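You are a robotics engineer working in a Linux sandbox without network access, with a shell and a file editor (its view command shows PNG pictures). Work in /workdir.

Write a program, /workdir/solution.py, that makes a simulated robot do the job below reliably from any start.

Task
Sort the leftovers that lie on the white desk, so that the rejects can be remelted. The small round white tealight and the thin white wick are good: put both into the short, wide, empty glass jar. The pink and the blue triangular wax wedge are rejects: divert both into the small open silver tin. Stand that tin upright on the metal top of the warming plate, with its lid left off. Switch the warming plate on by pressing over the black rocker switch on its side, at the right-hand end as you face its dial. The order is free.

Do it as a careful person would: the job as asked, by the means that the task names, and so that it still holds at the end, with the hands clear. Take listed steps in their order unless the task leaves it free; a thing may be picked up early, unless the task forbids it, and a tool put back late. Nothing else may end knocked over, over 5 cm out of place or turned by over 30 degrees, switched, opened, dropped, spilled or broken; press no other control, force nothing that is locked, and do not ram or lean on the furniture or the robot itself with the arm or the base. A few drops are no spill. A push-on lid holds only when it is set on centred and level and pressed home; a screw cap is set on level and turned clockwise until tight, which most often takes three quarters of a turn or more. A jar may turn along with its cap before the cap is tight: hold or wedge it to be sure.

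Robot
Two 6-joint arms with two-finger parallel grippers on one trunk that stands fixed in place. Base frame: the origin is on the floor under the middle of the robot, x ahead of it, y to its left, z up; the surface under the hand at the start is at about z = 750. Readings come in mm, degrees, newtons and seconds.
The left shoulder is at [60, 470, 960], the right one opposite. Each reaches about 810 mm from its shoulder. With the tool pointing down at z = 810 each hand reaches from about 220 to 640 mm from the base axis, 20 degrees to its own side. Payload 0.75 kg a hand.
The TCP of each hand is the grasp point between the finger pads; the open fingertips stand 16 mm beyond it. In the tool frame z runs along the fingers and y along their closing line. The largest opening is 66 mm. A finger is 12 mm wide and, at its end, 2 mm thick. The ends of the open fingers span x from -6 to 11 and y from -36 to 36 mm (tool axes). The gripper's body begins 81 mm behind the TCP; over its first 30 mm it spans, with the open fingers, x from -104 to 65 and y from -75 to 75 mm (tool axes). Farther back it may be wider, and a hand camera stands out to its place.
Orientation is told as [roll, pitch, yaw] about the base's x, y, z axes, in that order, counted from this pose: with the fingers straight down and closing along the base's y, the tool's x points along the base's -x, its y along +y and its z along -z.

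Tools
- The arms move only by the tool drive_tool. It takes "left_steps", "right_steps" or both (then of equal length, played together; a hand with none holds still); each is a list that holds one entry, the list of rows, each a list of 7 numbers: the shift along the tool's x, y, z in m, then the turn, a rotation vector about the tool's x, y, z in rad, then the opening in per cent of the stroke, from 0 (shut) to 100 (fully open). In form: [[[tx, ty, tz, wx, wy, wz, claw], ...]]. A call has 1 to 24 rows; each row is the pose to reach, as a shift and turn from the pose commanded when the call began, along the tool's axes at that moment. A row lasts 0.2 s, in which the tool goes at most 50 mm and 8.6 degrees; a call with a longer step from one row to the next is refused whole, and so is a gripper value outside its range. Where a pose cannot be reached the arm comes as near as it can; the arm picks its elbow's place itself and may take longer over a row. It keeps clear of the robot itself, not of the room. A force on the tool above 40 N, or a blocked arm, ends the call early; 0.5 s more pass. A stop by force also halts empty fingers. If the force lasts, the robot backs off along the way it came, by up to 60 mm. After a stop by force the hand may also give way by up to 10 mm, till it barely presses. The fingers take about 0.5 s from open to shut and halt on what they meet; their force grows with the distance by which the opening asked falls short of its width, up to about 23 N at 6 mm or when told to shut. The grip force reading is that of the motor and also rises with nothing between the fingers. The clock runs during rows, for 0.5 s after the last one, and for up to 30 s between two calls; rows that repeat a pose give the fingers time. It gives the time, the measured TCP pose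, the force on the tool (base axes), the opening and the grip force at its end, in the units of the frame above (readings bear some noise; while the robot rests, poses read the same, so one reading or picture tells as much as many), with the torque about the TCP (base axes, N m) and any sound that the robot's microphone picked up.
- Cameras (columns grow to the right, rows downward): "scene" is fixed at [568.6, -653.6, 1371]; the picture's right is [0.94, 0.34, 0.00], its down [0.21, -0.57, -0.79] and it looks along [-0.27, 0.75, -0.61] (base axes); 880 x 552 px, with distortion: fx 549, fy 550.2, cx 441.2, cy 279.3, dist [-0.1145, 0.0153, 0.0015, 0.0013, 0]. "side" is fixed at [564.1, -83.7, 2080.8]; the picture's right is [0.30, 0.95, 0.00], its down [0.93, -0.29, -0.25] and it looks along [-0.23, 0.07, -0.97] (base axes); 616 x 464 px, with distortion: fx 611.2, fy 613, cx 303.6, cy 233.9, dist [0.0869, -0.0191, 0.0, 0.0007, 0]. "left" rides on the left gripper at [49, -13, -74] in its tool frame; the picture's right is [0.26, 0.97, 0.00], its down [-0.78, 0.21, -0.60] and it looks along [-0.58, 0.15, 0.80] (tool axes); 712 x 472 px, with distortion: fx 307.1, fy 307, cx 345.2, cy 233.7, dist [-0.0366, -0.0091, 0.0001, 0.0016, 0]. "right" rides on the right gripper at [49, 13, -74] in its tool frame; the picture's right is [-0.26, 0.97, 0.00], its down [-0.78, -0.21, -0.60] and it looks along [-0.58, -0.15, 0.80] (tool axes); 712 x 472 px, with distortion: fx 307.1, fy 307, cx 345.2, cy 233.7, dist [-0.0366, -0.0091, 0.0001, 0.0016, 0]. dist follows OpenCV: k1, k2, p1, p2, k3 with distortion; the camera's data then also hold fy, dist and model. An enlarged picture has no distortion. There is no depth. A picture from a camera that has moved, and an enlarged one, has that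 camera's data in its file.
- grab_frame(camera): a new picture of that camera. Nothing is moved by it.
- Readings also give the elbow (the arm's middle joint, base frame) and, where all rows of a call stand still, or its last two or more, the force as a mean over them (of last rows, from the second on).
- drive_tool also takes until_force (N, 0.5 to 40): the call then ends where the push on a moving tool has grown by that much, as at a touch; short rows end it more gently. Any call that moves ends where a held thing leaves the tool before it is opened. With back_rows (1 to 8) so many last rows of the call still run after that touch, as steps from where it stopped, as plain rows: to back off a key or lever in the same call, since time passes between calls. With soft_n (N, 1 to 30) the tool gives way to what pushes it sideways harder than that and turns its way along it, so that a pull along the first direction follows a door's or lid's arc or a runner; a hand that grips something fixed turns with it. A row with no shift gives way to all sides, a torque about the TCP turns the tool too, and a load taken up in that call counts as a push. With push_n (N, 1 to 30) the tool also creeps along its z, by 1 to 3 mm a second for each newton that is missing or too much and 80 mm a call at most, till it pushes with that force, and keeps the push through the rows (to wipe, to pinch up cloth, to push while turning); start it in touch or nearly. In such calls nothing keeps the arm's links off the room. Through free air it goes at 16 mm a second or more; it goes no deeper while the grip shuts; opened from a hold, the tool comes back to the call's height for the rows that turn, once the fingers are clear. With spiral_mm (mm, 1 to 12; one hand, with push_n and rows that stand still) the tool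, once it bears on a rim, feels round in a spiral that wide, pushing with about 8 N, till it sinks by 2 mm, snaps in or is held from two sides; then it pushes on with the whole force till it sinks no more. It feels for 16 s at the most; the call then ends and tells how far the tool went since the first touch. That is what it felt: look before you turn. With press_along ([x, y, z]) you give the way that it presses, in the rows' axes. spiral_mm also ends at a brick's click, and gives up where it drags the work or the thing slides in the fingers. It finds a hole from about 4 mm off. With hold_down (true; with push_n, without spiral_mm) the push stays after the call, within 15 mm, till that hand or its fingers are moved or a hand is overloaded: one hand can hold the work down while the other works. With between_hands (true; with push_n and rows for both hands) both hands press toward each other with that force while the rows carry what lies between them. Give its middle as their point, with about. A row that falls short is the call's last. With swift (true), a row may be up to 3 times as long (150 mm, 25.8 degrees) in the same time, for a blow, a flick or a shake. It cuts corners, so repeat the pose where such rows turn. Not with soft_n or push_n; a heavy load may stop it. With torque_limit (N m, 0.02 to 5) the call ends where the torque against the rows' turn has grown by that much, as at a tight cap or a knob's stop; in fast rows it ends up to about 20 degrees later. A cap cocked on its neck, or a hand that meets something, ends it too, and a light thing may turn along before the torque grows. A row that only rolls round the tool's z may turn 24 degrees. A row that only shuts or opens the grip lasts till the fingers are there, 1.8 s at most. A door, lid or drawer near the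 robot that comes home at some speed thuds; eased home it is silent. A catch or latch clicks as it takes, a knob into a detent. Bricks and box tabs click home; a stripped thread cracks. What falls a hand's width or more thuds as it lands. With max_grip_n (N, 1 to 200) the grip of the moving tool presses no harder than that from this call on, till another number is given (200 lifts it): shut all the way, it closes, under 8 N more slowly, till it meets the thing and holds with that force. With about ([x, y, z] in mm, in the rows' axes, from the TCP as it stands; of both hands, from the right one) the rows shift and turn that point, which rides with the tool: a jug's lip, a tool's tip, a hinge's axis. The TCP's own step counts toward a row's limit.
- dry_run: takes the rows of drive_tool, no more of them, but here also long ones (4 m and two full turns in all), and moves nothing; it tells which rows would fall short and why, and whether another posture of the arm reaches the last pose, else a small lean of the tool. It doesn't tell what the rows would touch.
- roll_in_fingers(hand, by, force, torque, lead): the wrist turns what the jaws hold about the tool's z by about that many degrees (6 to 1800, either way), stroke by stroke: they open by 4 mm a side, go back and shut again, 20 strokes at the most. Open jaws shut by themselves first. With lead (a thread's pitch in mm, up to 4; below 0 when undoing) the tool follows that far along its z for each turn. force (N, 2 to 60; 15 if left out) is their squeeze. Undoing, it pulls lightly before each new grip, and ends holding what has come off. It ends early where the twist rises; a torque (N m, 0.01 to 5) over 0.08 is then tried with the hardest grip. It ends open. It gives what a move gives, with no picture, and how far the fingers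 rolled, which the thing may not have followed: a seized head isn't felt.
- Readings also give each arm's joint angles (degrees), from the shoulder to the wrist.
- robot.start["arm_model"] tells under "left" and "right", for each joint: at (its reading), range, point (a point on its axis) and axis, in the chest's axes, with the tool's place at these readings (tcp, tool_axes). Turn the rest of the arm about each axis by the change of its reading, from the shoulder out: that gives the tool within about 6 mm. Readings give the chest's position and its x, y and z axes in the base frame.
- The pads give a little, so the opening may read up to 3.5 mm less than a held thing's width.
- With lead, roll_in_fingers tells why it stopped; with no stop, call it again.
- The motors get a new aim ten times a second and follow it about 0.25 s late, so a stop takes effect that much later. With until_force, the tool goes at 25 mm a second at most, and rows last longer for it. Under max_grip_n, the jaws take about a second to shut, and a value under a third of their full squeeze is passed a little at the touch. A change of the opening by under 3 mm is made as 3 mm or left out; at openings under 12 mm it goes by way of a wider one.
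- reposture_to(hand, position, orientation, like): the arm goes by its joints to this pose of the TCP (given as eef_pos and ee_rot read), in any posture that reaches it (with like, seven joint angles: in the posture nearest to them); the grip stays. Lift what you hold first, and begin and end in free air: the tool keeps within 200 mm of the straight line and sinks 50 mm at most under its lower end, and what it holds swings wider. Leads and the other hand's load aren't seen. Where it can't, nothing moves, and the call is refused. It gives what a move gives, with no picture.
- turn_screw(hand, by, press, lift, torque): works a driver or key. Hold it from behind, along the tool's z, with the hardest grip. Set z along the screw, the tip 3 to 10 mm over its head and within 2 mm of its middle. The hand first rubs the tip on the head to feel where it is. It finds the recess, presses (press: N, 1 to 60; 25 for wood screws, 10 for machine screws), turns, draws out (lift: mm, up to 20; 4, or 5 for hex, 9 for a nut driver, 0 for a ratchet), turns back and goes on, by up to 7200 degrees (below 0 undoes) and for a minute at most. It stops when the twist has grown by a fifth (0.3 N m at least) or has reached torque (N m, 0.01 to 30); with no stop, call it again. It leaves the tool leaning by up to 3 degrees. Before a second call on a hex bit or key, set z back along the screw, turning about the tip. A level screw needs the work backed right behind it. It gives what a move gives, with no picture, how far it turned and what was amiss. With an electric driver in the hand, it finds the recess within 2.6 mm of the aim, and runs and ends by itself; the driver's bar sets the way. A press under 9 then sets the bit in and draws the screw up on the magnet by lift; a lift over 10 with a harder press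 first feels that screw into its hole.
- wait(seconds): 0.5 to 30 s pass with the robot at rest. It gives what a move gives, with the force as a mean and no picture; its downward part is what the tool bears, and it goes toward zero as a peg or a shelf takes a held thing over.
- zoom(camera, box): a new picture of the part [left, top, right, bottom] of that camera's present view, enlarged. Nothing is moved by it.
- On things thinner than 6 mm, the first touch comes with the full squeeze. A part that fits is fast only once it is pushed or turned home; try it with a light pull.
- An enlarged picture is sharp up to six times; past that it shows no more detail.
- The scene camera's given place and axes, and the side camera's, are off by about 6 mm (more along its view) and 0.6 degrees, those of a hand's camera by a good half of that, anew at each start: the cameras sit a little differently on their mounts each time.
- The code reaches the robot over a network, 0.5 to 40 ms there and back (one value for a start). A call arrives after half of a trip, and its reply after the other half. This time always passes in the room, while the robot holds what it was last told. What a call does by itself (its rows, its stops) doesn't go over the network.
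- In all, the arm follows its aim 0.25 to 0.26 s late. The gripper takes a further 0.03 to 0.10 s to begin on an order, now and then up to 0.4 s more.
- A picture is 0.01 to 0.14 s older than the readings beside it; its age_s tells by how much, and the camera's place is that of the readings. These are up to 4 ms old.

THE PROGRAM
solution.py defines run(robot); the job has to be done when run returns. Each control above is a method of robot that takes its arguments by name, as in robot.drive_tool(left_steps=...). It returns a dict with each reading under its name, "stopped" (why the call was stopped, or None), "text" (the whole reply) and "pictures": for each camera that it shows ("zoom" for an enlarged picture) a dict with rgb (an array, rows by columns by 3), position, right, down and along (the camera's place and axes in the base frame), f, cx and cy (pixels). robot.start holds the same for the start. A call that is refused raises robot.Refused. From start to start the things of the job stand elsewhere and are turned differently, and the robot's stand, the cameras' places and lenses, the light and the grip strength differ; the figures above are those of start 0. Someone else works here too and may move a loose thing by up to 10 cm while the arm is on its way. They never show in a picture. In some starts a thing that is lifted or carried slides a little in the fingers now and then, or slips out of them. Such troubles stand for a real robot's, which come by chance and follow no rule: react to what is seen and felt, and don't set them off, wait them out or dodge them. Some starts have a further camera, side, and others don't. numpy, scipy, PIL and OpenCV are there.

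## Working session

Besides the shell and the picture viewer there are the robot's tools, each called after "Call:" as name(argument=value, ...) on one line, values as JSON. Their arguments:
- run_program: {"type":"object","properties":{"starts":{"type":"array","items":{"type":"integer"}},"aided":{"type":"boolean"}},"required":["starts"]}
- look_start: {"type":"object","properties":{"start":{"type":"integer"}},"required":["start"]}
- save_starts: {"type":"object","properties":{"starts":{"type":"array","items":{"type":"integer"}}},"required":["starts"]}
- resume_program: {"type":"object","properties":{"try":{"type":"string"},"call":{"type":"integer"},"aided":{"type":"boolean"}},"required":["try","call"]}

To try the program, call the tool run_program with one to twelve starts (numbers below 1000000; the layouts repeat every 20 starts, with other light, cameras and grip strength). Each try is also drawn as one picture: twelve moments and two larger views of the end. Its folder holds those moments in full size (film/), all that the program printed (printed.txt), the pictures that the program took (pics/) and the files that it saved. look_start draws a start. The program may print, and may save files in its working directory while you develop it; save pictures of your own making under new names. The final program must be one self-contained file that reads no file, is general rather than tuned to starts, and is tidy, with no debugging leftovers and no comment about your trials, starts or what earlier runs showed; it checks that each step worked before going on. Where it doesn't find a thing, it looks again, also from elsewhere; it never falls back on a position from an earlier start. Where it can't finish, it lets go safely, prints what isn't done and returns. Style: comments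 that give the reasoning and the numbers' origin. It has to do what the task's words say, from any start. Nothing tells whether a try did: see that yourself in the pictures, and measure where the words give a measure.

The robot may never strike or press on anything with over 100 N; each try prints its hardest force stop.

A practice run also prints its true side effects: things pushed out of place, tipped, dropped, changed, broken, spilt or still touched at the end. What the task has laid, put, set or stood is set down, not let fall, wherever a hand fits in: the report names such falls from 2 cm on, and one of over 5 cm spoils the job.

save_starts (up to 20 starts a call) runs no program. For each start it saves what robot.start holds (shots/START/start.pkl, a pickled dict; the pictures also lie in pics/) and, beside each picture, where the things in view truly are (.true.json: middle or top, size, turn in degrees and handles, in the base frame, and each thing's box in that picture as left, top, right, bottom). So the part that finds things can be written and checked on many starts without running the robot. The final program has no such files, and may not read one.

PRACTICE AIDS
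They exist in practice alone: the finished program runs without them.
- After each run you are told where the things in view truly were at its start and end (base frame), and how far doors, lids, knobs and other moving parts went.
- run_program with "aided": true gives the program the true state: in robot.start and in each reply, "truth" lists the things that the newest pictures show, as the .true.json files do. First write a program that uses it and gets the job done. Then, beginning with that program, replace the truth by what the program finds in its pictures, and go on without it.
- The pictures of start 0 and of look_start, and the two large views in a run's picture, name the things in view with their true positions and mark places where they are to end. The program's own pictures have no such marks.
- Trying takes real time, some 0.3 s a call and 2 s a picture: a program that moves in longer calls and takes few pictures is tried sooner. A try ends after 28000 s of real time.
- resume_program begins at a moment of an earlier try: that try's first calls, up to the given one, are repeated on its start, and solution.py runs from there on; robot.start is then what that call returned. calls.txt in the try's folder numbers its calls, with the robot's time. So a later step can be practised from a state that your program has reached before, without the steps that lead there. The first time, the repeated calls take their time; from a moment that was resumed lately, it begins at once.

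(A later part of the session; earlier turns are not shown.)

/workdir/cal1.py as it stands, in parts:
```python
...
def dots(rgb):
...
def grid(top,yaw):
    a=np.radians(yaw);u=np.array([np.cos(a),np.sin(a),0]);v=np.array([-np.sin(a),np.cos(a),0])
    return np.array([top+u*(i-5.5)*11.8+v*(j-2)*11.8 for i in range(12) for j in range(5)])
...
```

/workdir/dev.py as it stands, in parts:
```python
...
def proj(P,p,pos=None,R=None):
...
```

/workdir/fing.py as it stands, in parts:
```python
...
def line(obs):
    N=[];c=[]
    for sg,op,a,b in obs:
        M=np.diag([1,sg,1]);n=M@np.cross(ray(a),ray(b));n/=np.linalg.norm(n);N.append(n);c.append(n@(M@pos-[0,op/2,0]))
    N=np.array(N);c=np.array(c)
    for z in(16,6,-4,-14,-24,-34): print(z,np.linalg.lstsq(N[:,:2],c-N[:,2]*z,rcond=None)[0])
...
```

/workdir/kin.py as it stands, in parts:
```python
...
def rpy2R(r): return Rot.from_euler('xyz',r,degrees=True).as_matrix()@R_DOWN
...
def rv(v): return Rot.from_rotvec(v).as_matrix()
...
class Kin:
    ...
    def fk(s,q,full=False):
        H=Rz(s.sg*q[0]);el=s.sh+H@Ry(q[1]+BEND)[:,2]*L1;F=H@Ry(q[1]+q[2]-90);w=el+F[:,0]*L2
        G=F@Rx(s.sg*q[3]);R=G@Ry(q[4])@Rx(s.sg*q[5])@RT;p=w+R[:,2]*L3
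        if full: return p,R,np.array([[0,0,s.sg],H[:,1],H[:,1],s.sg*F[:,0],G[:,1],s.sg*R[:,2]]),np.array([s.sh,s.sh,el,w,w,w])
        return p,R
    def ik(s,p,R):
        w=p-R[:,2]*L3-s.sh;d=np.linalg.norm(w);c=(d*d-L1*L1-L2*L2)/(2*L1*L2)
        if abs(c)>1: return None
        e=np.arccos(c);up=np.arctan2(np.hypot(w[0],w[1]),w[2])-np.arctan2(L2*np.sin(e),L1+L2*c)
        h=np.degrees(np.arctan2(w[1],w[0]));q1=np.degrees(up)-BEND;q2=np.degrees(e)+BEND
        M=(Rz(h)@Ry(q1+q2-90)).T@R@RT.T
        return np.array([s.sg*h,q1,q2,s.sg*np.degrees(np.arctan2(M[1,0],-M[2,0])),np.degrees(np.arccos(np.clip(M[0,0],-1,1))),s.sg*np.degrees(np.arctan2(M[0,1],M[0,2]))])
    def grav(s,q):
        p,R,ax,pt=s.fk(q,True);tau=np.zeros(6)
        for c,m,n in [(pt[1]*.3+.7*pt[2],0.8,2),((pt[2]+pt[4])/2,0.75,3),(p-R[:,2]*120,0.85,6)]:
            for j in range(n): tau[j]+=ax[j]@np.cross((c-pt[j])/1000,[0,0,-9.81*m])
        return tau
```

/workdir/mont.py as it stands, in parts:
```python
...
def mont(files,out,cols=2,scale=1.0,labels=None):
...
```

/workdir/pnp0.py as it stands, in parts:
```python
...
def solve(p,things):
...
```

```bash
cd /workdir; cat > fr1.py <<'E'
import pickle,sys
from kin import *
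np.set_printoptions(precision=2,suppress=True,linewidth=220)
import cv2
img=np.full((6*200,1500,3),255,np.uint8)
for ri,run in enumerate(['005_start0','005_start5','005_start13']):
  L=pickle.load(open(f'runs/{run}/fr.pkl','rb'))
  for side in('right','left'):
    K=Kin(side);prev=None;rows=[]
    for s,k,c,r in L:
        if s!=side: continue
        p=np.array(r[s+'_eef_pos']);R=rpy2R(r[s+'_ee_rot']);q=K.ik(p,R)
        _,_,ax,pt=K.fk(q,True);F=np.array(r[s+'_contact_force']);T=np.array(r[s+'_ft_torque'])
        tau=np.array([a@(np.cross((p-b)/1000,F)+T) for a,b in zip(ax,pt)])
        if prev is not None: rows.append((k,q-c,q-prev[0],K.grav(q),tau,c-prev[1]))
        if ri==0 and side=='right' and k<26 and prev is not None: print(k,'dc',c-prev[1],'dq',q-prev[0],'lag',q-c,'tau',tau)
        prev=q,c
    k,lag,dq,g,tau,dc=[np.array(x) for x in zip(*rows)]
    for j in range(6):
        A=np.c_[np.ones(len(k)),tau[:,j],g[:,j]];x=np.linalg.lstsq(A,lag[:,j],rcond=None)[0]
        m=abs(dq[:,j])>0.3;B=np.c_[np.ones(len(k)),np.sign(dq[:,j]),g[:,j]][m];y=np.linalg.lstsq(B,lag[m,j],rcond=None)[0]
        print(run,side,j,'lag~tau,g',x,'res %.2f'%np.std(A@x-lag[:,j]),'| lag~sign,g',y,'res %.2f'%np.std(B@y-lag[m,j]),'g %.1f..%.1f'%(g[:,j].min(),g[:,j].max()))
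        for a,b,kk in zip(dq[:,j],lag[:,j],k):
            cv2.circle(img,(int(ri*500+250+np.arcsinh(a*2)*45),int(j*200+100-b*33)),2,(0,0,255) if side=='right' else (255,0,0),-1 if kk%2 else 1)
        cv2.line(img,(0,j*200+100),(1500,j*200+100),(0,0,0));cv2.line(img,(ri*500+250,0),(ri*500+250,1200),(0,0,0))
cv2.imwrite('pics/a.png',img)
E
python3 fr1.py
```

```text
1 dc [ 1.04  1.14 -1.41 -1.9  -0.93  0.06] dq [ 0.92  1.08 -0.95 -1.98 -1.44 -0.2 ] lag [-0.04 -0.03  1.18  0.26 -0.23  0.09] tau [-1.14 -0.07  2.5   0.08  2.35  0.01]
2 dc [-1.86 -0.26 -2.49 -1.1  -0.82 -0.47] dq [-1.58  0.21 -2.85 -1.24 -0.19 -0.46] lag [0.25 0.43 0.81 0.12 0.4  0.1 ] tau [-1.34  1.65  5.08  0.57  3.53  0.05]
3 dc [ -1.29 -10.76  18.86  13.89  -1.67  34.68] dq [-1.41 -8.77 18.03 13.77 -2.25 34.16] lag [ 0.13  2.42 -0.02 -0.   -0.18 -0.42] tau [ 1.08 -0.02 -5.2  -0.05 -3.25 -0.04]
4 dc [ 0.72  0.11 -1.49 -1.38 -0.69  0.33] dq [ 0.46 -0.09 -0.78 -1.06 -0.34  0.7 ] lag [-0.13  2.22  0.69  0.32  0.17 -0.05] tau [-0.24  2.98  2.46  0.28  0.38 -0.01]
5 dc [-0.81 -0.25 -0.32  0.81  0.32  0.53] dq [-0.47 -0.14 -0.47  0.48  0.1   0.38] lag [ 0.2   2.33  0.53 -0.   -0.05 -0.2 ] tau [ 0.28  2.25 -0.45 -0.02 -1.36 -0.06]
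6 dc [-22.25 -20.35  10.29   8.8    4.58  20.4 ] dq [-22.05 -20.54   9.2    8.66   4.54  20.32] lag [ 0.4   2.14 -0.55 -0.14 -0.1  -0.27] tau [-0.05 -0.13 -5.   -0.2  -3.69 -0.04]
7 dc [ 1.08  0.94  0.53 -0.47  2.19  2.94] dq [ 0.62 -0.11  0.92 -0.37  1.99  3.23] lag [-0.05  1.1  -0.16 -0.04 -0.29  0.01] tau [-0.14 -1.15 -3.93 -0.1  -2.26  0.  ]
8 dc [ 1.44  1.58  0.71 -1.81 -0.01  0.98] dq [ 1.31  0.31  0.99 -1.66  0.01  0.96] lag [-0.19 -0.17  0.12  0.12 -0.27 -0.02] tau [-0.32 -1.59 -1.15 -0.12  0.38  0.  ]
9 dc [ 27.58  14.42 -13.06 -13.65 -16.66  68.56] dq [ 27.52  14.82 -12.55 -13.49 -16.2   68.35] lag [-0.25  0.23  0.62  0.28  0.19 -0.22] tau [-1.24  0.91  5.11  0.3   3.63  0.02]
10 dc [-0.35 -1.4   3.48 -0.74  0.49 -0.39] dq [-0.01 -0.    2.97 -0.65 -0.1  -0.01] lag [ 0.09  1.63  0.11  0.37 -0.4   0.16] tau [ 1.05 -0.68 -3.94  0.04 -2.75  0.07]
11 dc [ 1.27  1.58  1.27 -3.31  0.08  1.03] dq [ 0.99  0.13  1.1  -3.41  0.22  0.88] lag [-0.19  0.18 -0.06  0.27 -0.26  0.01] tau [-0.52 -2.03 -1.74 -0.47 -0.49 -0.01]
12 dc [ -30.06  -20.05   19.16   15.11    0.6  -164.48] dq [ -29.21  -18.51   19.16   14.57    0.67 -163.64] lag [ 0.66  1.72 -0.06 -0.28 -0.19  0.86] tau [ 0.24  0.03 -4.49 -0.25 -2.93 -0.01]
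13 dc [-0.53  1.12  0.1   3.    0.28 -0.95] dq [-1.02 -0.02  0.06  3.27  0.37 -1.62] lag [ 0.16  0.58 -0.1  -0.02 -0.11  0.19] tau [ 0.2  -0.36  0.41  0.02  0.01 -0.01]
14 dc [-0.3  -1.31 -2.56  0.95  0.87  1.94] dq [-0.12  0.02 -1.89  0.74  0.98  1.75] lag [ 0.35  1.91  0.57 -0.22 -0.   -0.01] tau [ 0.24  2.87  2.28 -0.01 -0.58 -0.08]
15 dc [ -8.32  29.9  -26.15   0.75  19.52  -4.09] dq [ -8.59  27.84 -25.68   0.94  18.92  -4.02] lag [ 0.07 -0.15  1.04 -0.03 -0.6   0.06] tau [ 0.12  0.86  4.9  -0.03  2.6   0.02]
16 dc [ 0.2   1.24  0.32 -0.88 -2.01 -2.1 ] dq [ 0.06  1.64 -0.17 -0.75 -1.03 -1.82] lag [-0.06  0.25  0.54  0.09  0.38  0.34] tau [-0.16  0.5   4.63  0.19  3.38  0.03]
17 dc [ 0.4   1.19 -0.33 -1.61  1.31 -1.92] dq [ 0.32  0.93 -0.11 -1.57  0.49 -1.99] lag [-0.15 -0.01  0.76  0.13 -0.44  0.27] tau [-0.25  1.3   5.23  0.21  2.57 -0.01]
18 dc [ 12.66 -26.88  22.46  16.22  -4.63 141.96] dq [ 12.56 -25.03  21.7   16.    -4.11 141.44] lag [-0.25  1.84  0.01 -0.08  0.08 -0.25] tau [-0.78  0.25 -4.63 -0.03 -2.7  -0.03]
19 dc [-0.06  0.24  1.39 -1.14  2.13  1.09] dq [ 0.19 -0.11  1.32 -1.06  1.78  1.2 ] lag [-0.    1.49 -0.07 -0.01 -0.27 -0.14] tau [-0.54  0.28 -2.72  0.13 -2.42 -0.  ]
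20 dc [ 0.67  1.4   1.58  1.27  0.11 -2.14] dq [ 0.74  0.1   1.37  1.27  0.05 -1.65] lag [ 0.06  0.2  -0.27 -0.   -0.33  0.36] tau [-0.44 -1.34 -1.46 -0.05 -0.43  0.04]
21 dc [  9.32  31.11 -44.74 -17.35  -1.79 -59.52] dq [  8.91  31.11 -43.65 -16.89  -1.23 -60.  ] lag [-0.34  0.2   0.81  0.46  0.23 -0.12] tau [-0.53  1.69  5.69  0.13  4.24  0.04]
22 dc [-0.82 -1.25  0.54  0.54  1.98 -0.02] dq [-0.36 -0.07  0.22 -0.03  1.05  0.01] lag [ 0.13  1.38  0.5  -0.11 -0.7  -0.09] tau [-0.08 -0.79 -4.04 -0.27 -3.3   0.  ]
23 dc [ 0.83  1.68  2.3  -3.55  1.84  0.51] dq [ 0.46  0.04  2.36 -3.07  1.88  0.32] lag [-0.25 -0.27  0.55  0.36 -0.67 -0.27] tau [-0.33 -2.09 -1.62 -0.15 -0.5  -0.02]
24 dc [-23.52 -34.24  50.9   22.62 -28.89 -71.23] dq [-23.14 -32.14  49.95  21.87 -27.81 -70.58] lag [ 0.12  1.83 -0.39 -0.38  0.42  0.38] tau [-0.16  0.08 -5.    0.51 -2.8  -0.02]
25 dc [-0.09 -0.96  2.16 -0.43  0.13 -1.27] dq [-0.03 -1.22  2.48 -0.07 -0.24 -1.19] lag [ 0.17  1.58 -0.08 -0.02  0.05  0.47] tau [-0.54 -0.25 -4.88  0.55 -2.9   0.09]
005_start0 right 0 lag~tau,g [0.03 0.11 0.  ] res 0.21 | lag~sign,g [ 0.02 -0.18  0.  ] res 0.13 g 0.0..0.0
005_start0 right 1 lag~tau,g [ 1.66  0.27 -0.1 ] res 0.88 | lag~sign,g [-0.34 -1.2   0.23] res 0.20 g 3.5..8.0
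005_start0 right 2 lag~tau,g [0.07 0.1  0.08] res 0.32 | lag~sign,g [ 0.7  -0.45 -0.12] res 0.30 g 2.9..3.6
005_start0 right 3 lag~tau,g [-0.03  0.19  1.3 ] res 0.17 | lag~sign,g [ 0.01 -0.13  0.85] res 0.13 g -0.1..0.2
005_start0 right 4 lag~tau,g [0.01 0.02 0.7 ] res 0.33 | lag~sign,g [ 0.1  -0.25  1.08] res 0.24 g -0.3..0.1
005_start0 right 5 lag~tau,g [ 0.08  1.42 -0.  ] res 0.27 | lag~sign,g [ 0.06 -0.21  0.  ] res 0.21 g -0.0..0.0
005_start0 left 0 lag~tau,g [-0.01  0.12  0.  ] res 0.19 | lag~sign,g [ 0.01 -0.18  0.  ] res 0.14 g 0.0..0.0
005_start0 left 1 lag~tau,g [ 2.88 -0.04 -0.29] res 0.68 | lag~sign,g [ 0.07 -1.09  0.17] res 0.12 g 3.1..7.9
005_start0 left 2 lag~tau,g [ 0.39  0.1  -0.03] res 0.26 | lag~sign,g [-0.59 -0.52  0.27] res 0.22 g 2.9..3.7
005_start0 left 3 lag~tau,g [0.01 0.07 1.14] res 0.19 | lag~sign,g [-0.01 -0.14  1.16] res 0.14 g -0.2..0.1
005_start0 left 4 lag~tau,g [ 0.07 -0.02  0.56] res 0.30 | lag~sign,g [ 0.07 -0.2   0.69] res 0.23 g -0.3..0.2
005_start0 left 5 lag~tau,g [-0.02  3.35 -0.  ] res 0.26 | lag~sign,g [-0.01 -0.22 -0.  ] res 0.22 g -0.0..0.0
005_start5 right 0 lag~tau,g [0.01 0.13 0.  ] res 0.17 | lag~sign,g [ 0.   -0.18  0.  ] res 0.09 g 0.0..0.0
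005_start5 right 1 lag~tau,g [ 1.44  0.23 -0.06] res 0.78 | lag~sign,g [-0.18 -1.02  0.2 ] res 0.16 g 3.4..8.0
005_start5 right 2 lag~tau,g [-0.05  0.1   0.12] res 0.18 | lag~sign,g [ 0.02 -0.44  0.1 ] res 0.15 g 2.9..3.6
005_start5 right 3 lag~tau,g [ 0.   -0.03  1.33] res 0.16 | lag~sign,g [ 0.01 -0.12  0.9 ] res 0.11 g -0.1..0.2
005_start5 right 4 lag~tau,g [-0.    0.03  0.46] res 0.22 | lag~sign,g [ 0.08 -0.2   0.76] res 0.16 g -0.3..0.1
005_start5 right 5 lag~tau,g [-0.    3.96 -0.  ] res 0.23 | lag~sign,g [-0.02 -0.25 -0.  ] res 0.16 g -0.0..0.0
005_start5 left 0 lag~tau,g [0.01 0.18 0.  ] res 0.16 | lag~sign,g [ 0.   -0.18  0.  ] res 0.09 g 0.0..0.0
005_start5 left 1 lag~tau,g [ 2.37  0.01 -0.22] res 0.67 | lag~sign,g [ 0.07 -1.02  0.16] res 0.10 g 3.1..7.9
005_start5 left 2 lag~tau,g [ 0.53  0.11 -0.08] res 0.20 | lag~sign,g [ 0.01 -0.51  0.09] res 0.16 g 2.8..3.7
005_start5 left 3 lag~tau,g [0.04 0.09 0.87] res 0.21 | lag~sign,g [ 0.02 -0.18  0.88] res 0.13 g -0.2..0.1
005_start5 left 4 lag~tau,g [ 0.02 -0.01  0.29] res 0.23 | lag~sign,g [ 0.   -0.2   0.39] res 0.14 g -0.3..0.2
005_start5 left 5 lag~tau,g [ 0.01  1.71 -0.  ] res 0.25 | lag~sign,g [ 0.   -0.19 -0.  ] res 0.20 g -0.0..0.0
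005_start13 right 0 lag~tau,g [0.05 0.14 0.  ] res 0.21 | lag~sign,g [ 0.04 -0.2   0.  ] res 0.14 g 0.0..0.0
005_start13 right 1 lag~tau,g [ 1.29  0.2  -0.04] res 0.79 | lag~sign,g [-0.25 -1.01  0.21] res 0.20 g 3.4..8.0
005_start13 right 2 lag~tau,g [-0.73  0.09  0.32] res 0.30 | lag~sign,g [-0.33 -0.4   0.2 ] res 0.28 g 2.9..3.6
005_start13 right 3 lag~tau,g [-0.03  0.1   1.37] res 0.17 | lag~sign,g [-0.01 -0.14  1.04] res 0.11 g -0.1..0.2
005_start13 right 4 lag~tau,g [-0.08  0.04 -0.22] res 0.29 | lag~sign,g [ 0.01 -0.28 -0.05] res 0.19 g -0.3..0.1
005_start13 right 5 lag~tau,g [ 0.09  4.31 -0.  ] res 0.27 | lag~sign,g [ 0.05 -0.25  0.  ] res 0.20 g -0.0..0.0
005_start13 left 0 lag~tau,g [-0.03  0.21  0.  ] res 0.16 | lag~sign,g [-0.03 -0.18  0.  ] res 0.10 g 0.0..0.0
005_start13 left 1 lag~tau,g [ 2.64 -0.04 -0.25] res 0.64 | lag~sign,g [-0.2  -1.07  0.22] res 0.13 g 3.1..7.9
005_start13 left 2 lag~tau,g [-0.68  0.1   0.3 ] res 0.27 | lag~sign,g [-1.72 -0.51  0.62] res 0.19 g 2.8..3.7
005_start13 left 3 lag~tau,g [0.04 0.17 1.14] res 0.21 | lag~sign,g [ 0.02 -0.18  1.08] res 0.13 g -0.2..0.1
005_start13 left 4 lag~tau,g [-0.02 -0.03  0.19] res 0.23 | lag~sign,g [-0.01 -0.16  0.25] res 0.18 g -0.3..0.2
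005_start13 left 5 lag~tau,g [-0.02  2.42 -0.  ] res 0.25 | lag~sign,g [-0.02 -0.22 -0.  ] res 0.20 g -0.0..0.0
```

View /workdir/pics/a.png

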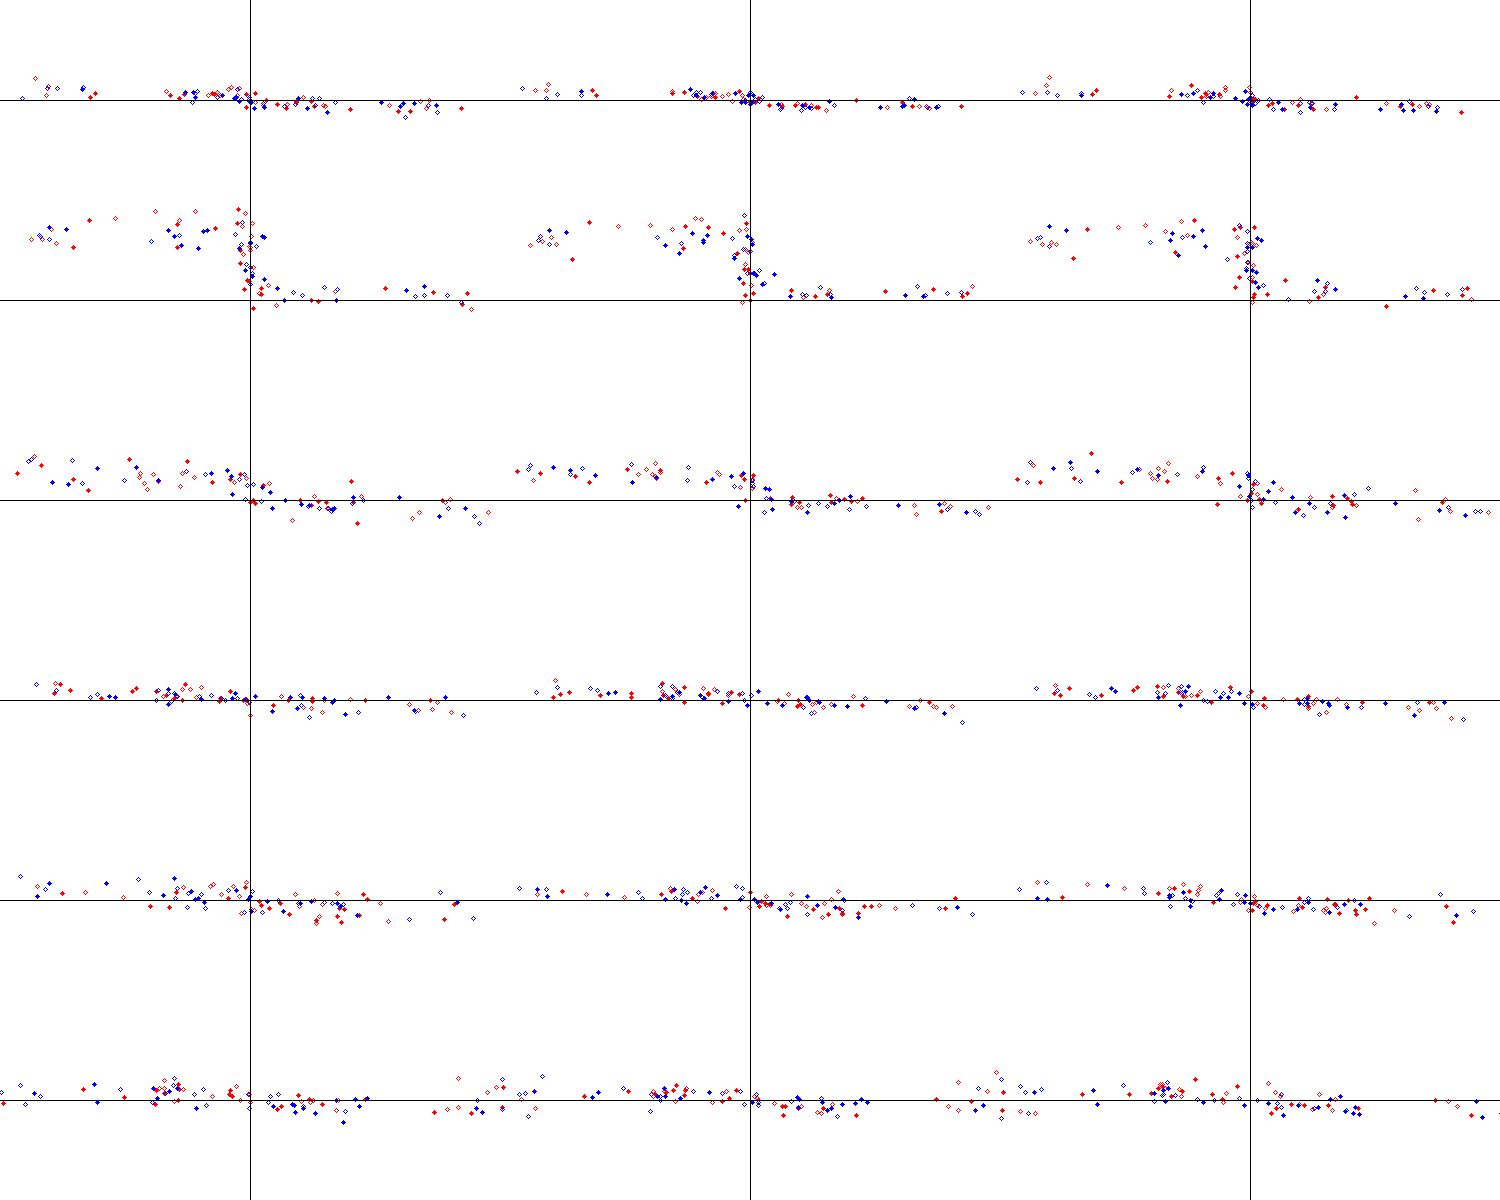

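```bash
cd /workdir
cat > geo.py <<'E'
import cv2,json,pickle,numpy as np
from dev import *
from cal1 import grid,dots
from scipy.optimize import least_squares
from scipy.spatial import cKDTree
np.set_printoptions(precision=2,suppress=True,linewidth=200)
P='runs/004_start0/pics/'
def load(n):
    p=json.load(open(P+n+'.json'));p['rgb']=cv2.imread(P+n+'.png')[...,::-1].copy();return p
# true scene pose of start 0 from grid + truth boxes
import pnp0
s=pickle.load(open('shots/0/start.pkl','rb'));sc=s['pictures']['scene']
x0,_,_=pnp0.solve(sc,json.load(open('shots/0/pics/000_scene.true.json'))['things'])
R0=np.c_[sc['right'],sc['down'],sc['along']];p0=sc['position']
z=load('003_zoom');G=grid(np.array([537,159,862.]),-82);d=dots(z['rgb'])
def res(x):
    R=rv(x[:3])@R0;p=p0+x[3:];r=list((proj(G,z,p,R)-m).ravel())
    r+=list((proj([469,-263,764.5],load5,p,R)[0]-np.array([316,758-493])/0.9)*1)
    r+=list((proj([228,14,756],load9,p,R)[0]-np.array([1140-792,1243-986])/0.9)*.1)
    return np.r_[r,(x-x0)/np.r_[[.003]*3,[3]*3]]
load5=load('005_zoom');load9=load('009_zoom')
uv=proj(G,z,p0+x0[3:],rv(x0[:3])@R0);dd,ix=cKDTree(d).query(uv);print(np.median(d[ix]-uv,0),dd.max());m=d[ix]
x=least_squares(res,x0,x_scale=[.001]*3+[1]*3,loss='soft_l1').x;print(np.degrees(x[:3]),x[3:],np.degrees(x0[:3]),x0[3:])
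RS=rv(x[:3])@R0;PS=p0+x[3:]
def hit(p,uv,n,c):
    K=np.array([[p['f'],0,p['cx']],[0,p.get('fy',p['f']),p['cy']],[0,0,1]])
    xy=cv2.undistortPoints(np.float64(uv).reshape(-1,1,2),K,np.array(p.get('dist',[0.]*5)))[:,0];D=np.c_[xy,np.ones(len(xy))]@RS.T
    return PS+D*((np.array(c)-PS)@n/(D@n))[:,None]
def draw(p,curves,sc=1):
    im=cv2.resize(p['rgb'][...,::-1].copy(),None,fx=sc,fy=sc)
    for C in curves:
        for q in proj(C,p,PS,RS): cv2.circle(im,tuple(np.int32((q+.5)*sc)),1,(0,0,255),-1)
    return im
a=np.linspace(0,2*np.pi,40,endpoint=False)
circ=lambda x,y,r,z:np.c_[x+r*np.cos(a),y+r*np.sin(a),np.full(len(a),z)]
if __name__=='__main__':
    u=np.array([np.cos(np.radians(-82)),np.sin(np.radians(-82)),0]);v=np.array([-u[1],u[0],0]);T=np.array([537,159,862.]);B=np.c_[u,v,[0,0,1]]
    z4=load('004_zoom')
    print('panel',(hit(z4,(np.array([[1019,156],[1424,212],[1379,391],[985,335]])-[792,0])/0.9,u,T+u*154)-T)@B)
    print('marks',(hit(z4,(np.array([[1121.5,275],[1110,314.5]])-[792,0])/0.9,u,T+u*158)-T)@B)
    print('rocker',(hit(z4,(np.array([[1088,247],[1163,256],[1146,331],[1071,319]])-[792,0])/0.9,u,T+u*158)-T)@B)
    print('body end',(hit(sc,[[523,298],[630,318],[520,335],[626,352]],u,T+u*150)-T)@B)
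    print('wedge',(hit(load9,(np.array([[1014,1229],[1023,1207],[1170,1182],[1176,1186],[1250,1172],[1216,1299],[1152,1276],[1143,1279]])-[792,986])/0.9,[0,0,1],[0,0,756])-[228,14,0])@rv([0,0,np.radians(103)]))
    print('wick',hit(load('007_zoom'),(np.array([[513,1122]])-[0,986])/0.9,[0,0,1],[0,0,751.5]),hit(load('007_zoom'),(np.array([[154,1421]])-[0,986])/0.9,[0,0,1],[0,0,757.5]))
    ims=[draw(load('008_zoom'),[circ(311,115,31,800),circ(311,115,28.5,800),circ(311,115,36,786),circ(311,115,36,755)]),
         draw(load('006_zoom'),[circ(261,-263,39.5,838),circ(261,-263,36.5,838),circ(261,-263,39,751),circ(261,-263,36,759)]),
         draw(load5,[circ(469,-263,19,766),circ(469,-263,19,750)]),
         draw(sc,[np.c_[np.full(40,180),np.linspace(-600,600,40),np.full(40,833)],np.c_[np.full(40,180),np.linspace(-600,600,40),np.full(40,793)]])]
    from mont import mont
    mont([i[...,::-1] for i in ims],'pics/a.png',2,1)
E
python3 geo.py
```

```text
[-1.81 -0.03] 4.553106367540276
[-0.81 -0.72 -0.11] [ 1.12 15.09 12.21] [ 0.09 -0.59  0.05] [ 3.92  7.6  -0.94]
panel [[154.    -9.05 -35.23]
 [154.    52.44 -35.11]
 [154.    53.01 -73.68]
 [154.    -8.6  -73.91]]
marks [[158.     9.61 -53.31]
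 [158.     9.23 -61.97]]
rocker [[158.     3.67 -48.46]
 [158.    15.14 -48.12]
 [158.    15.21 -64.37]
 [158.     3.5  -64.11]]
body end [[150.   -81.61 -16.09]
 [150.    80.41 -26.43]
 [150.   -78.63 -93.22]
 [150.    89.81 -97.07]]
wedge [[ -2.68  19.63 756.  ]
 [  3.43  19.36 756.  ]
 [ 13.51  -5.31 756.  ]
 [ 12.55  -6.6  756.  ]
 [ 18.05 -19.04 756.  ]
 [-16.7  -19.52 756.  ]
 [-12.09  -7.19 756.  ]
 [-13.07  -5.79 756.  ]]
wick [[386.92 -44.94 751.5 ]] [[ 350.24 -147.49  757.5 ]]
```

View /workdir/pics/a.png

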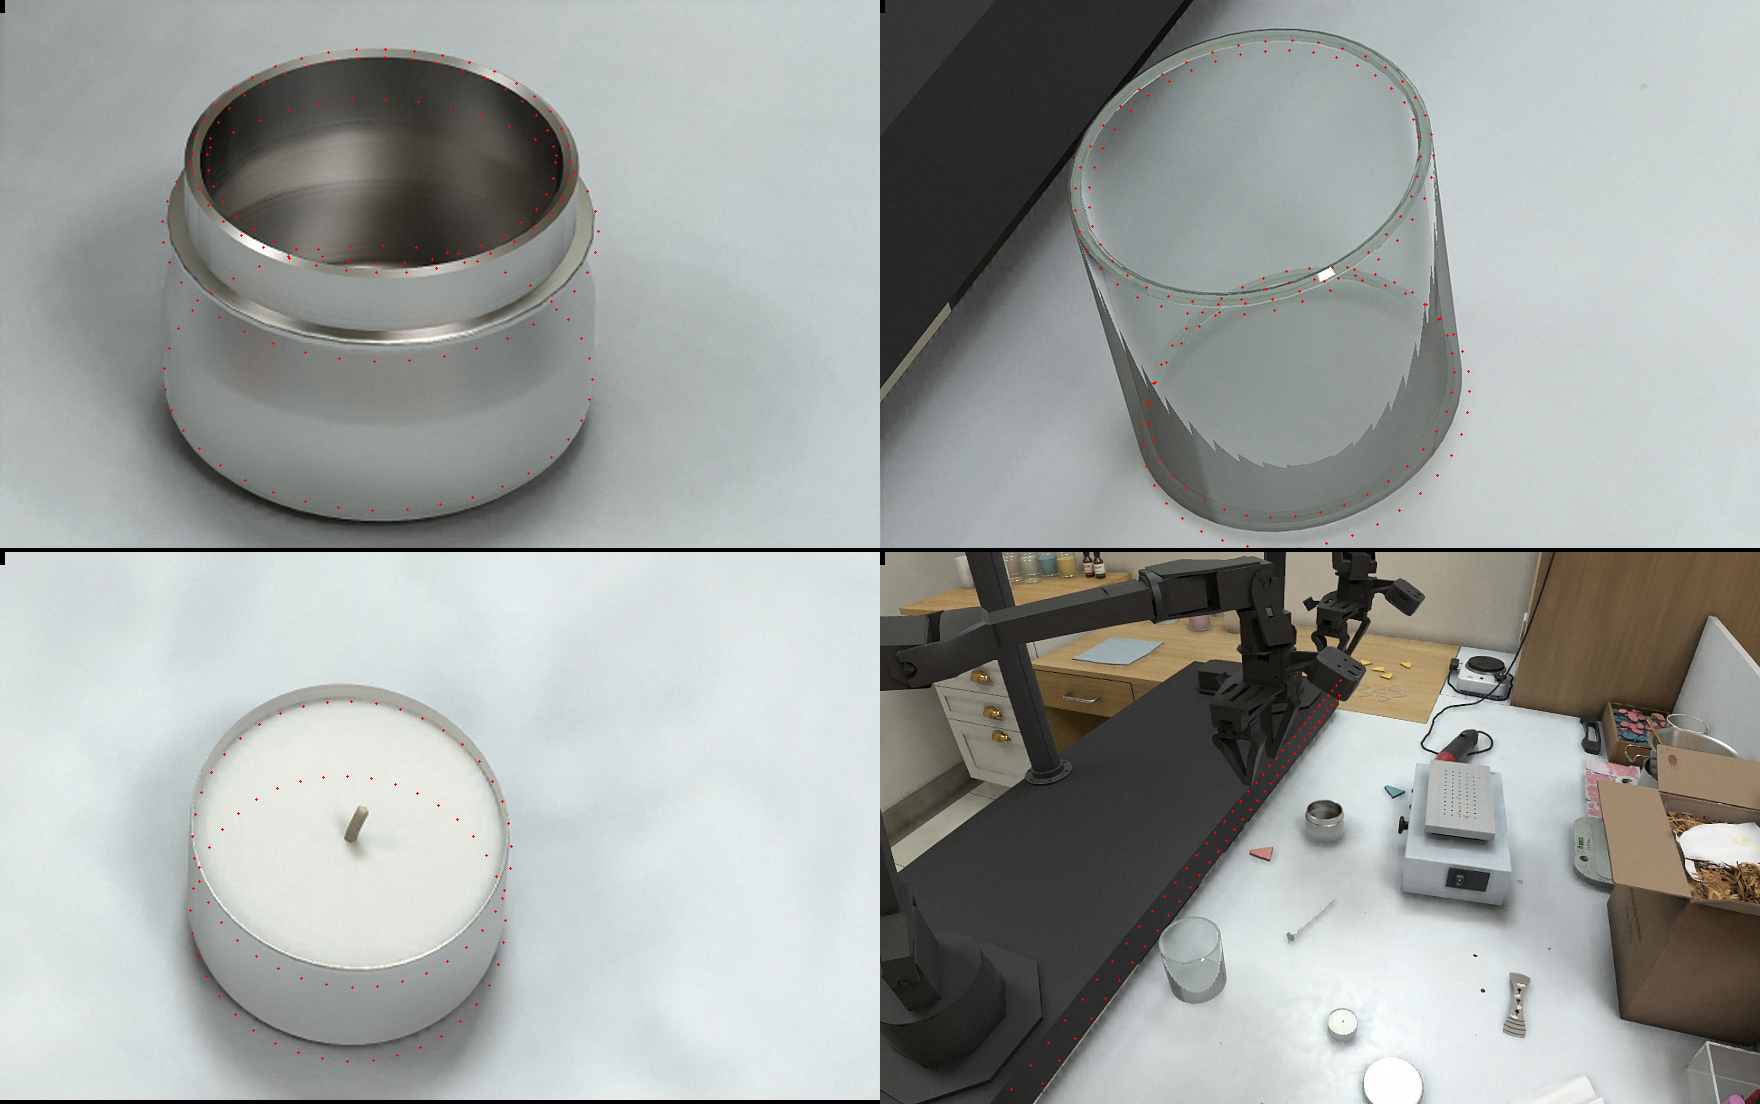

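```bash
cd /workdir; ls; cat kin.py; cat dev.py
```

```text
__pycache__
cal1.py
cal2.py
dev.py
fing.py
fr1.py
geo.py
grid0.py
kin.py
kin0.py
mont.py
pics
pnp0.py
runs
shots
solution.py
start0
tab.py
import numpy as np
from scipy.spatial.transform import Rotation as Rot
R_DOWN=np.diag([-1.,1,-1])
def rpy2R(r): return Rot.from_euler('xyz',r,degrees=True).as_matrix()@R_DOWN
def R2rpy(R): return Rot.from_matrix(R@R_DOWN).as_euler('xyz',degrees=True)
def rv(v): return Rot.from_rotvec(v).as_matrix()
def lg(R): return Rot.from_matrix(R).as_rotvec()
def Rx(a): a=np.radians(a);c,s=np.cos(a),np.sin(a);return np.array([[1,0,0],[0,c,-s],[0,s,c]])
def Ry(a): a=np.radians(a);c,s=np.cos(a),np.sin(a);return np.array([[c,0,s],[0,1,0],[-s,0,c]])
def Rz(a): a=np.radians(a);c,s=np.cos(a),np.sin(a);return np.array([[c,-s,0],[s,c,0],[0,0,1]])
L1,L2,L3,BEND=305.85,300.,199.75,11.23
RT=Ry(90)
class Kin:
    def __init__(s,side): s.sg=1 if side=='right' else -1; s.sh=np.array([60,-470*s.sg,959.9])
    def fk(s,q,full=False):
        H=Rz(s.sg*q[0]);el=s.sh+H@Ry(q[1]+BEND)[:,2]*L1;F=H@Ry(q[1]+q[2]-90);w=el+F[:,0]*L2
        G=F@Rx(s.sg*q[3]);R=G@Ry(q[4])@Rx(s.sg*q[5])@RT;p=w+R[:,2]*L3
        if full: return p,R,np.array([[0,0,s.sg],H[:,1],H[:,1],s.sg*F[:,0],G[:,1],s.sg*R[:,2]]),np.array([s.sh,s.sh,el,w,w,w])
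        return p,R
    def ik(s,p,R):
        w=p-R[:,2]*L3-s.sh;d=np.linalg.norm(w);c=(d*d-L1*L1-L2*L2)/(2*L1*L2)
        if abs(c)>1: return None
        e=np.arccos(c);up=np.arctan2(np.hypot(w[0],w[1]),w[2])-np.arctan2(L2*np.sin(e),L1+L2*c)
        h=np.degrees(np.arctan2(w[1],w[0]));q1=np.degrees(up)-BEND;q2=np.degrees(e)+BEND
        M=(Rz(h)@Ry(q1+q2-90)).T@R@RT.T
        return np.array([s.sg*h,q1,q2,s.sg*np.degrees(np.arctan2(M[1,0],-M[2,0])),np.degrees(np.arccos(np.clip(M[0,0],-1,1))),s.sg*np.degrees(np.arctan2(M[0,1],M[0,2]))])
    def grav(s,q):
        p,R,ax,pt=s.fk(q,True);tau=np.zeros(6)
        for c,m,n in [(pt[1]*.3+.7*pt[2],0.8,2),((pt[2]+pt[4])/2,0.75,3),(p-R[:,2]*120,0.85,6)]:
            for j in range(n): tau[j]+=ax[j]@np.cross((c-pt[j])/1000,[0,0,-9.81*m])
        return tau
import numpy as np, pickle
from scipy.spatial.transform import Rotation as Rot
R_DOWN=np.diag([-1.,1,-1])
def rpy2R(r): return Rot.from_euler('xyz',r,degrees=True).as_matrix()@R_DOWN
def R2rpy(R): return Rot.from_matrix(R@R_DOWN).as_euler('xyz',degrees=True)
def rv(v): return Rot.from_rotvec(v).as_matrix()
def lg(R): return Rot.from_matrix(R).as_rotvec()
class Arm:
    def __init__(s,robot,side):
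        s.robot,s.side=robot,side; s.r=robot.start
        s.cp,s.cR=s.pose(); s.claw=100
    def pose(s): return np.array(s.r[s.side+'_eef_pos'],float),rpy2R(s.r[s.side+'_ee_rot'])
    def go(s,p=None,R=None,claw=None,step=35,hold=0,**kw):
        p=s.cp if p is None else np.array(p,float); R=s.cR if R is None else R
        if claw is not None: s.claw=claw
        w=lg(s.cR.T@R); n=int(max(1,np.ceil(np.linalg.norm(p-s.cp)/step),np.ceil(np.degrees(np.linalg.norm(w))/7)))
        P=[(s.cp+(p-s.cp)*(i+1)/n,s.cR@rv(w*(i+1)/n)) for i in range(n)]+[(p,R)]*hold
        while P:
            c,P=P[:24],P[24:]
            rows=[list(s.cR.T@(a-s.cp)/1000)+list(lg(s.cR.T@b))+[s.claw] for a,b in c]
            s.r=s.robot.drive_tool(**{s.side+'_steps':[[[float(x) for x in r] for r in rows]]},**kw)
            s.cp,s.cR=c[-1]
            if s.r['stopped']: print('STOP',s.r['stopped'],s.r['text']); break
        return s.r
    def show(s,tag=''):
        p,R=s.pose()
        print(tag,s.side,'cmd',s.cp.round(1),'err',(p-s.cp).round(1),np.degrees(lg(R@s.cR.T)).round(1),'F',s.r[s.side+'_contact_force'],'q',s.r[s.side+'_joint angles'],s.r[s.side+'_opening'])
def proj(P,p,pos=None,R=None):
    if R is None: R=np.c_[p['right'],p['down'],p['along']]
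    if pos is None: pos=np.array(p['position'])
    c=(np.atleast_2d(P)-pos)@R
    x=c[:,0]/c[:,2];y=c[:,1]/c[:,2]
    if 'dist' in p:
        k1,k2,p1,p2,k3=p['dist'];r2=x*x+y*y;g=1+k1*r2+k2*r2*r2
        x,y=x*g+2*p1*x*y+p2*(r2+2*x*x),y*g+p1*(r2+2*y*y)+2*p2*x*y
    return np.c_[p['f']*x+p['cx'],p.get('fy',p['f'])*y+p['cy']]
```

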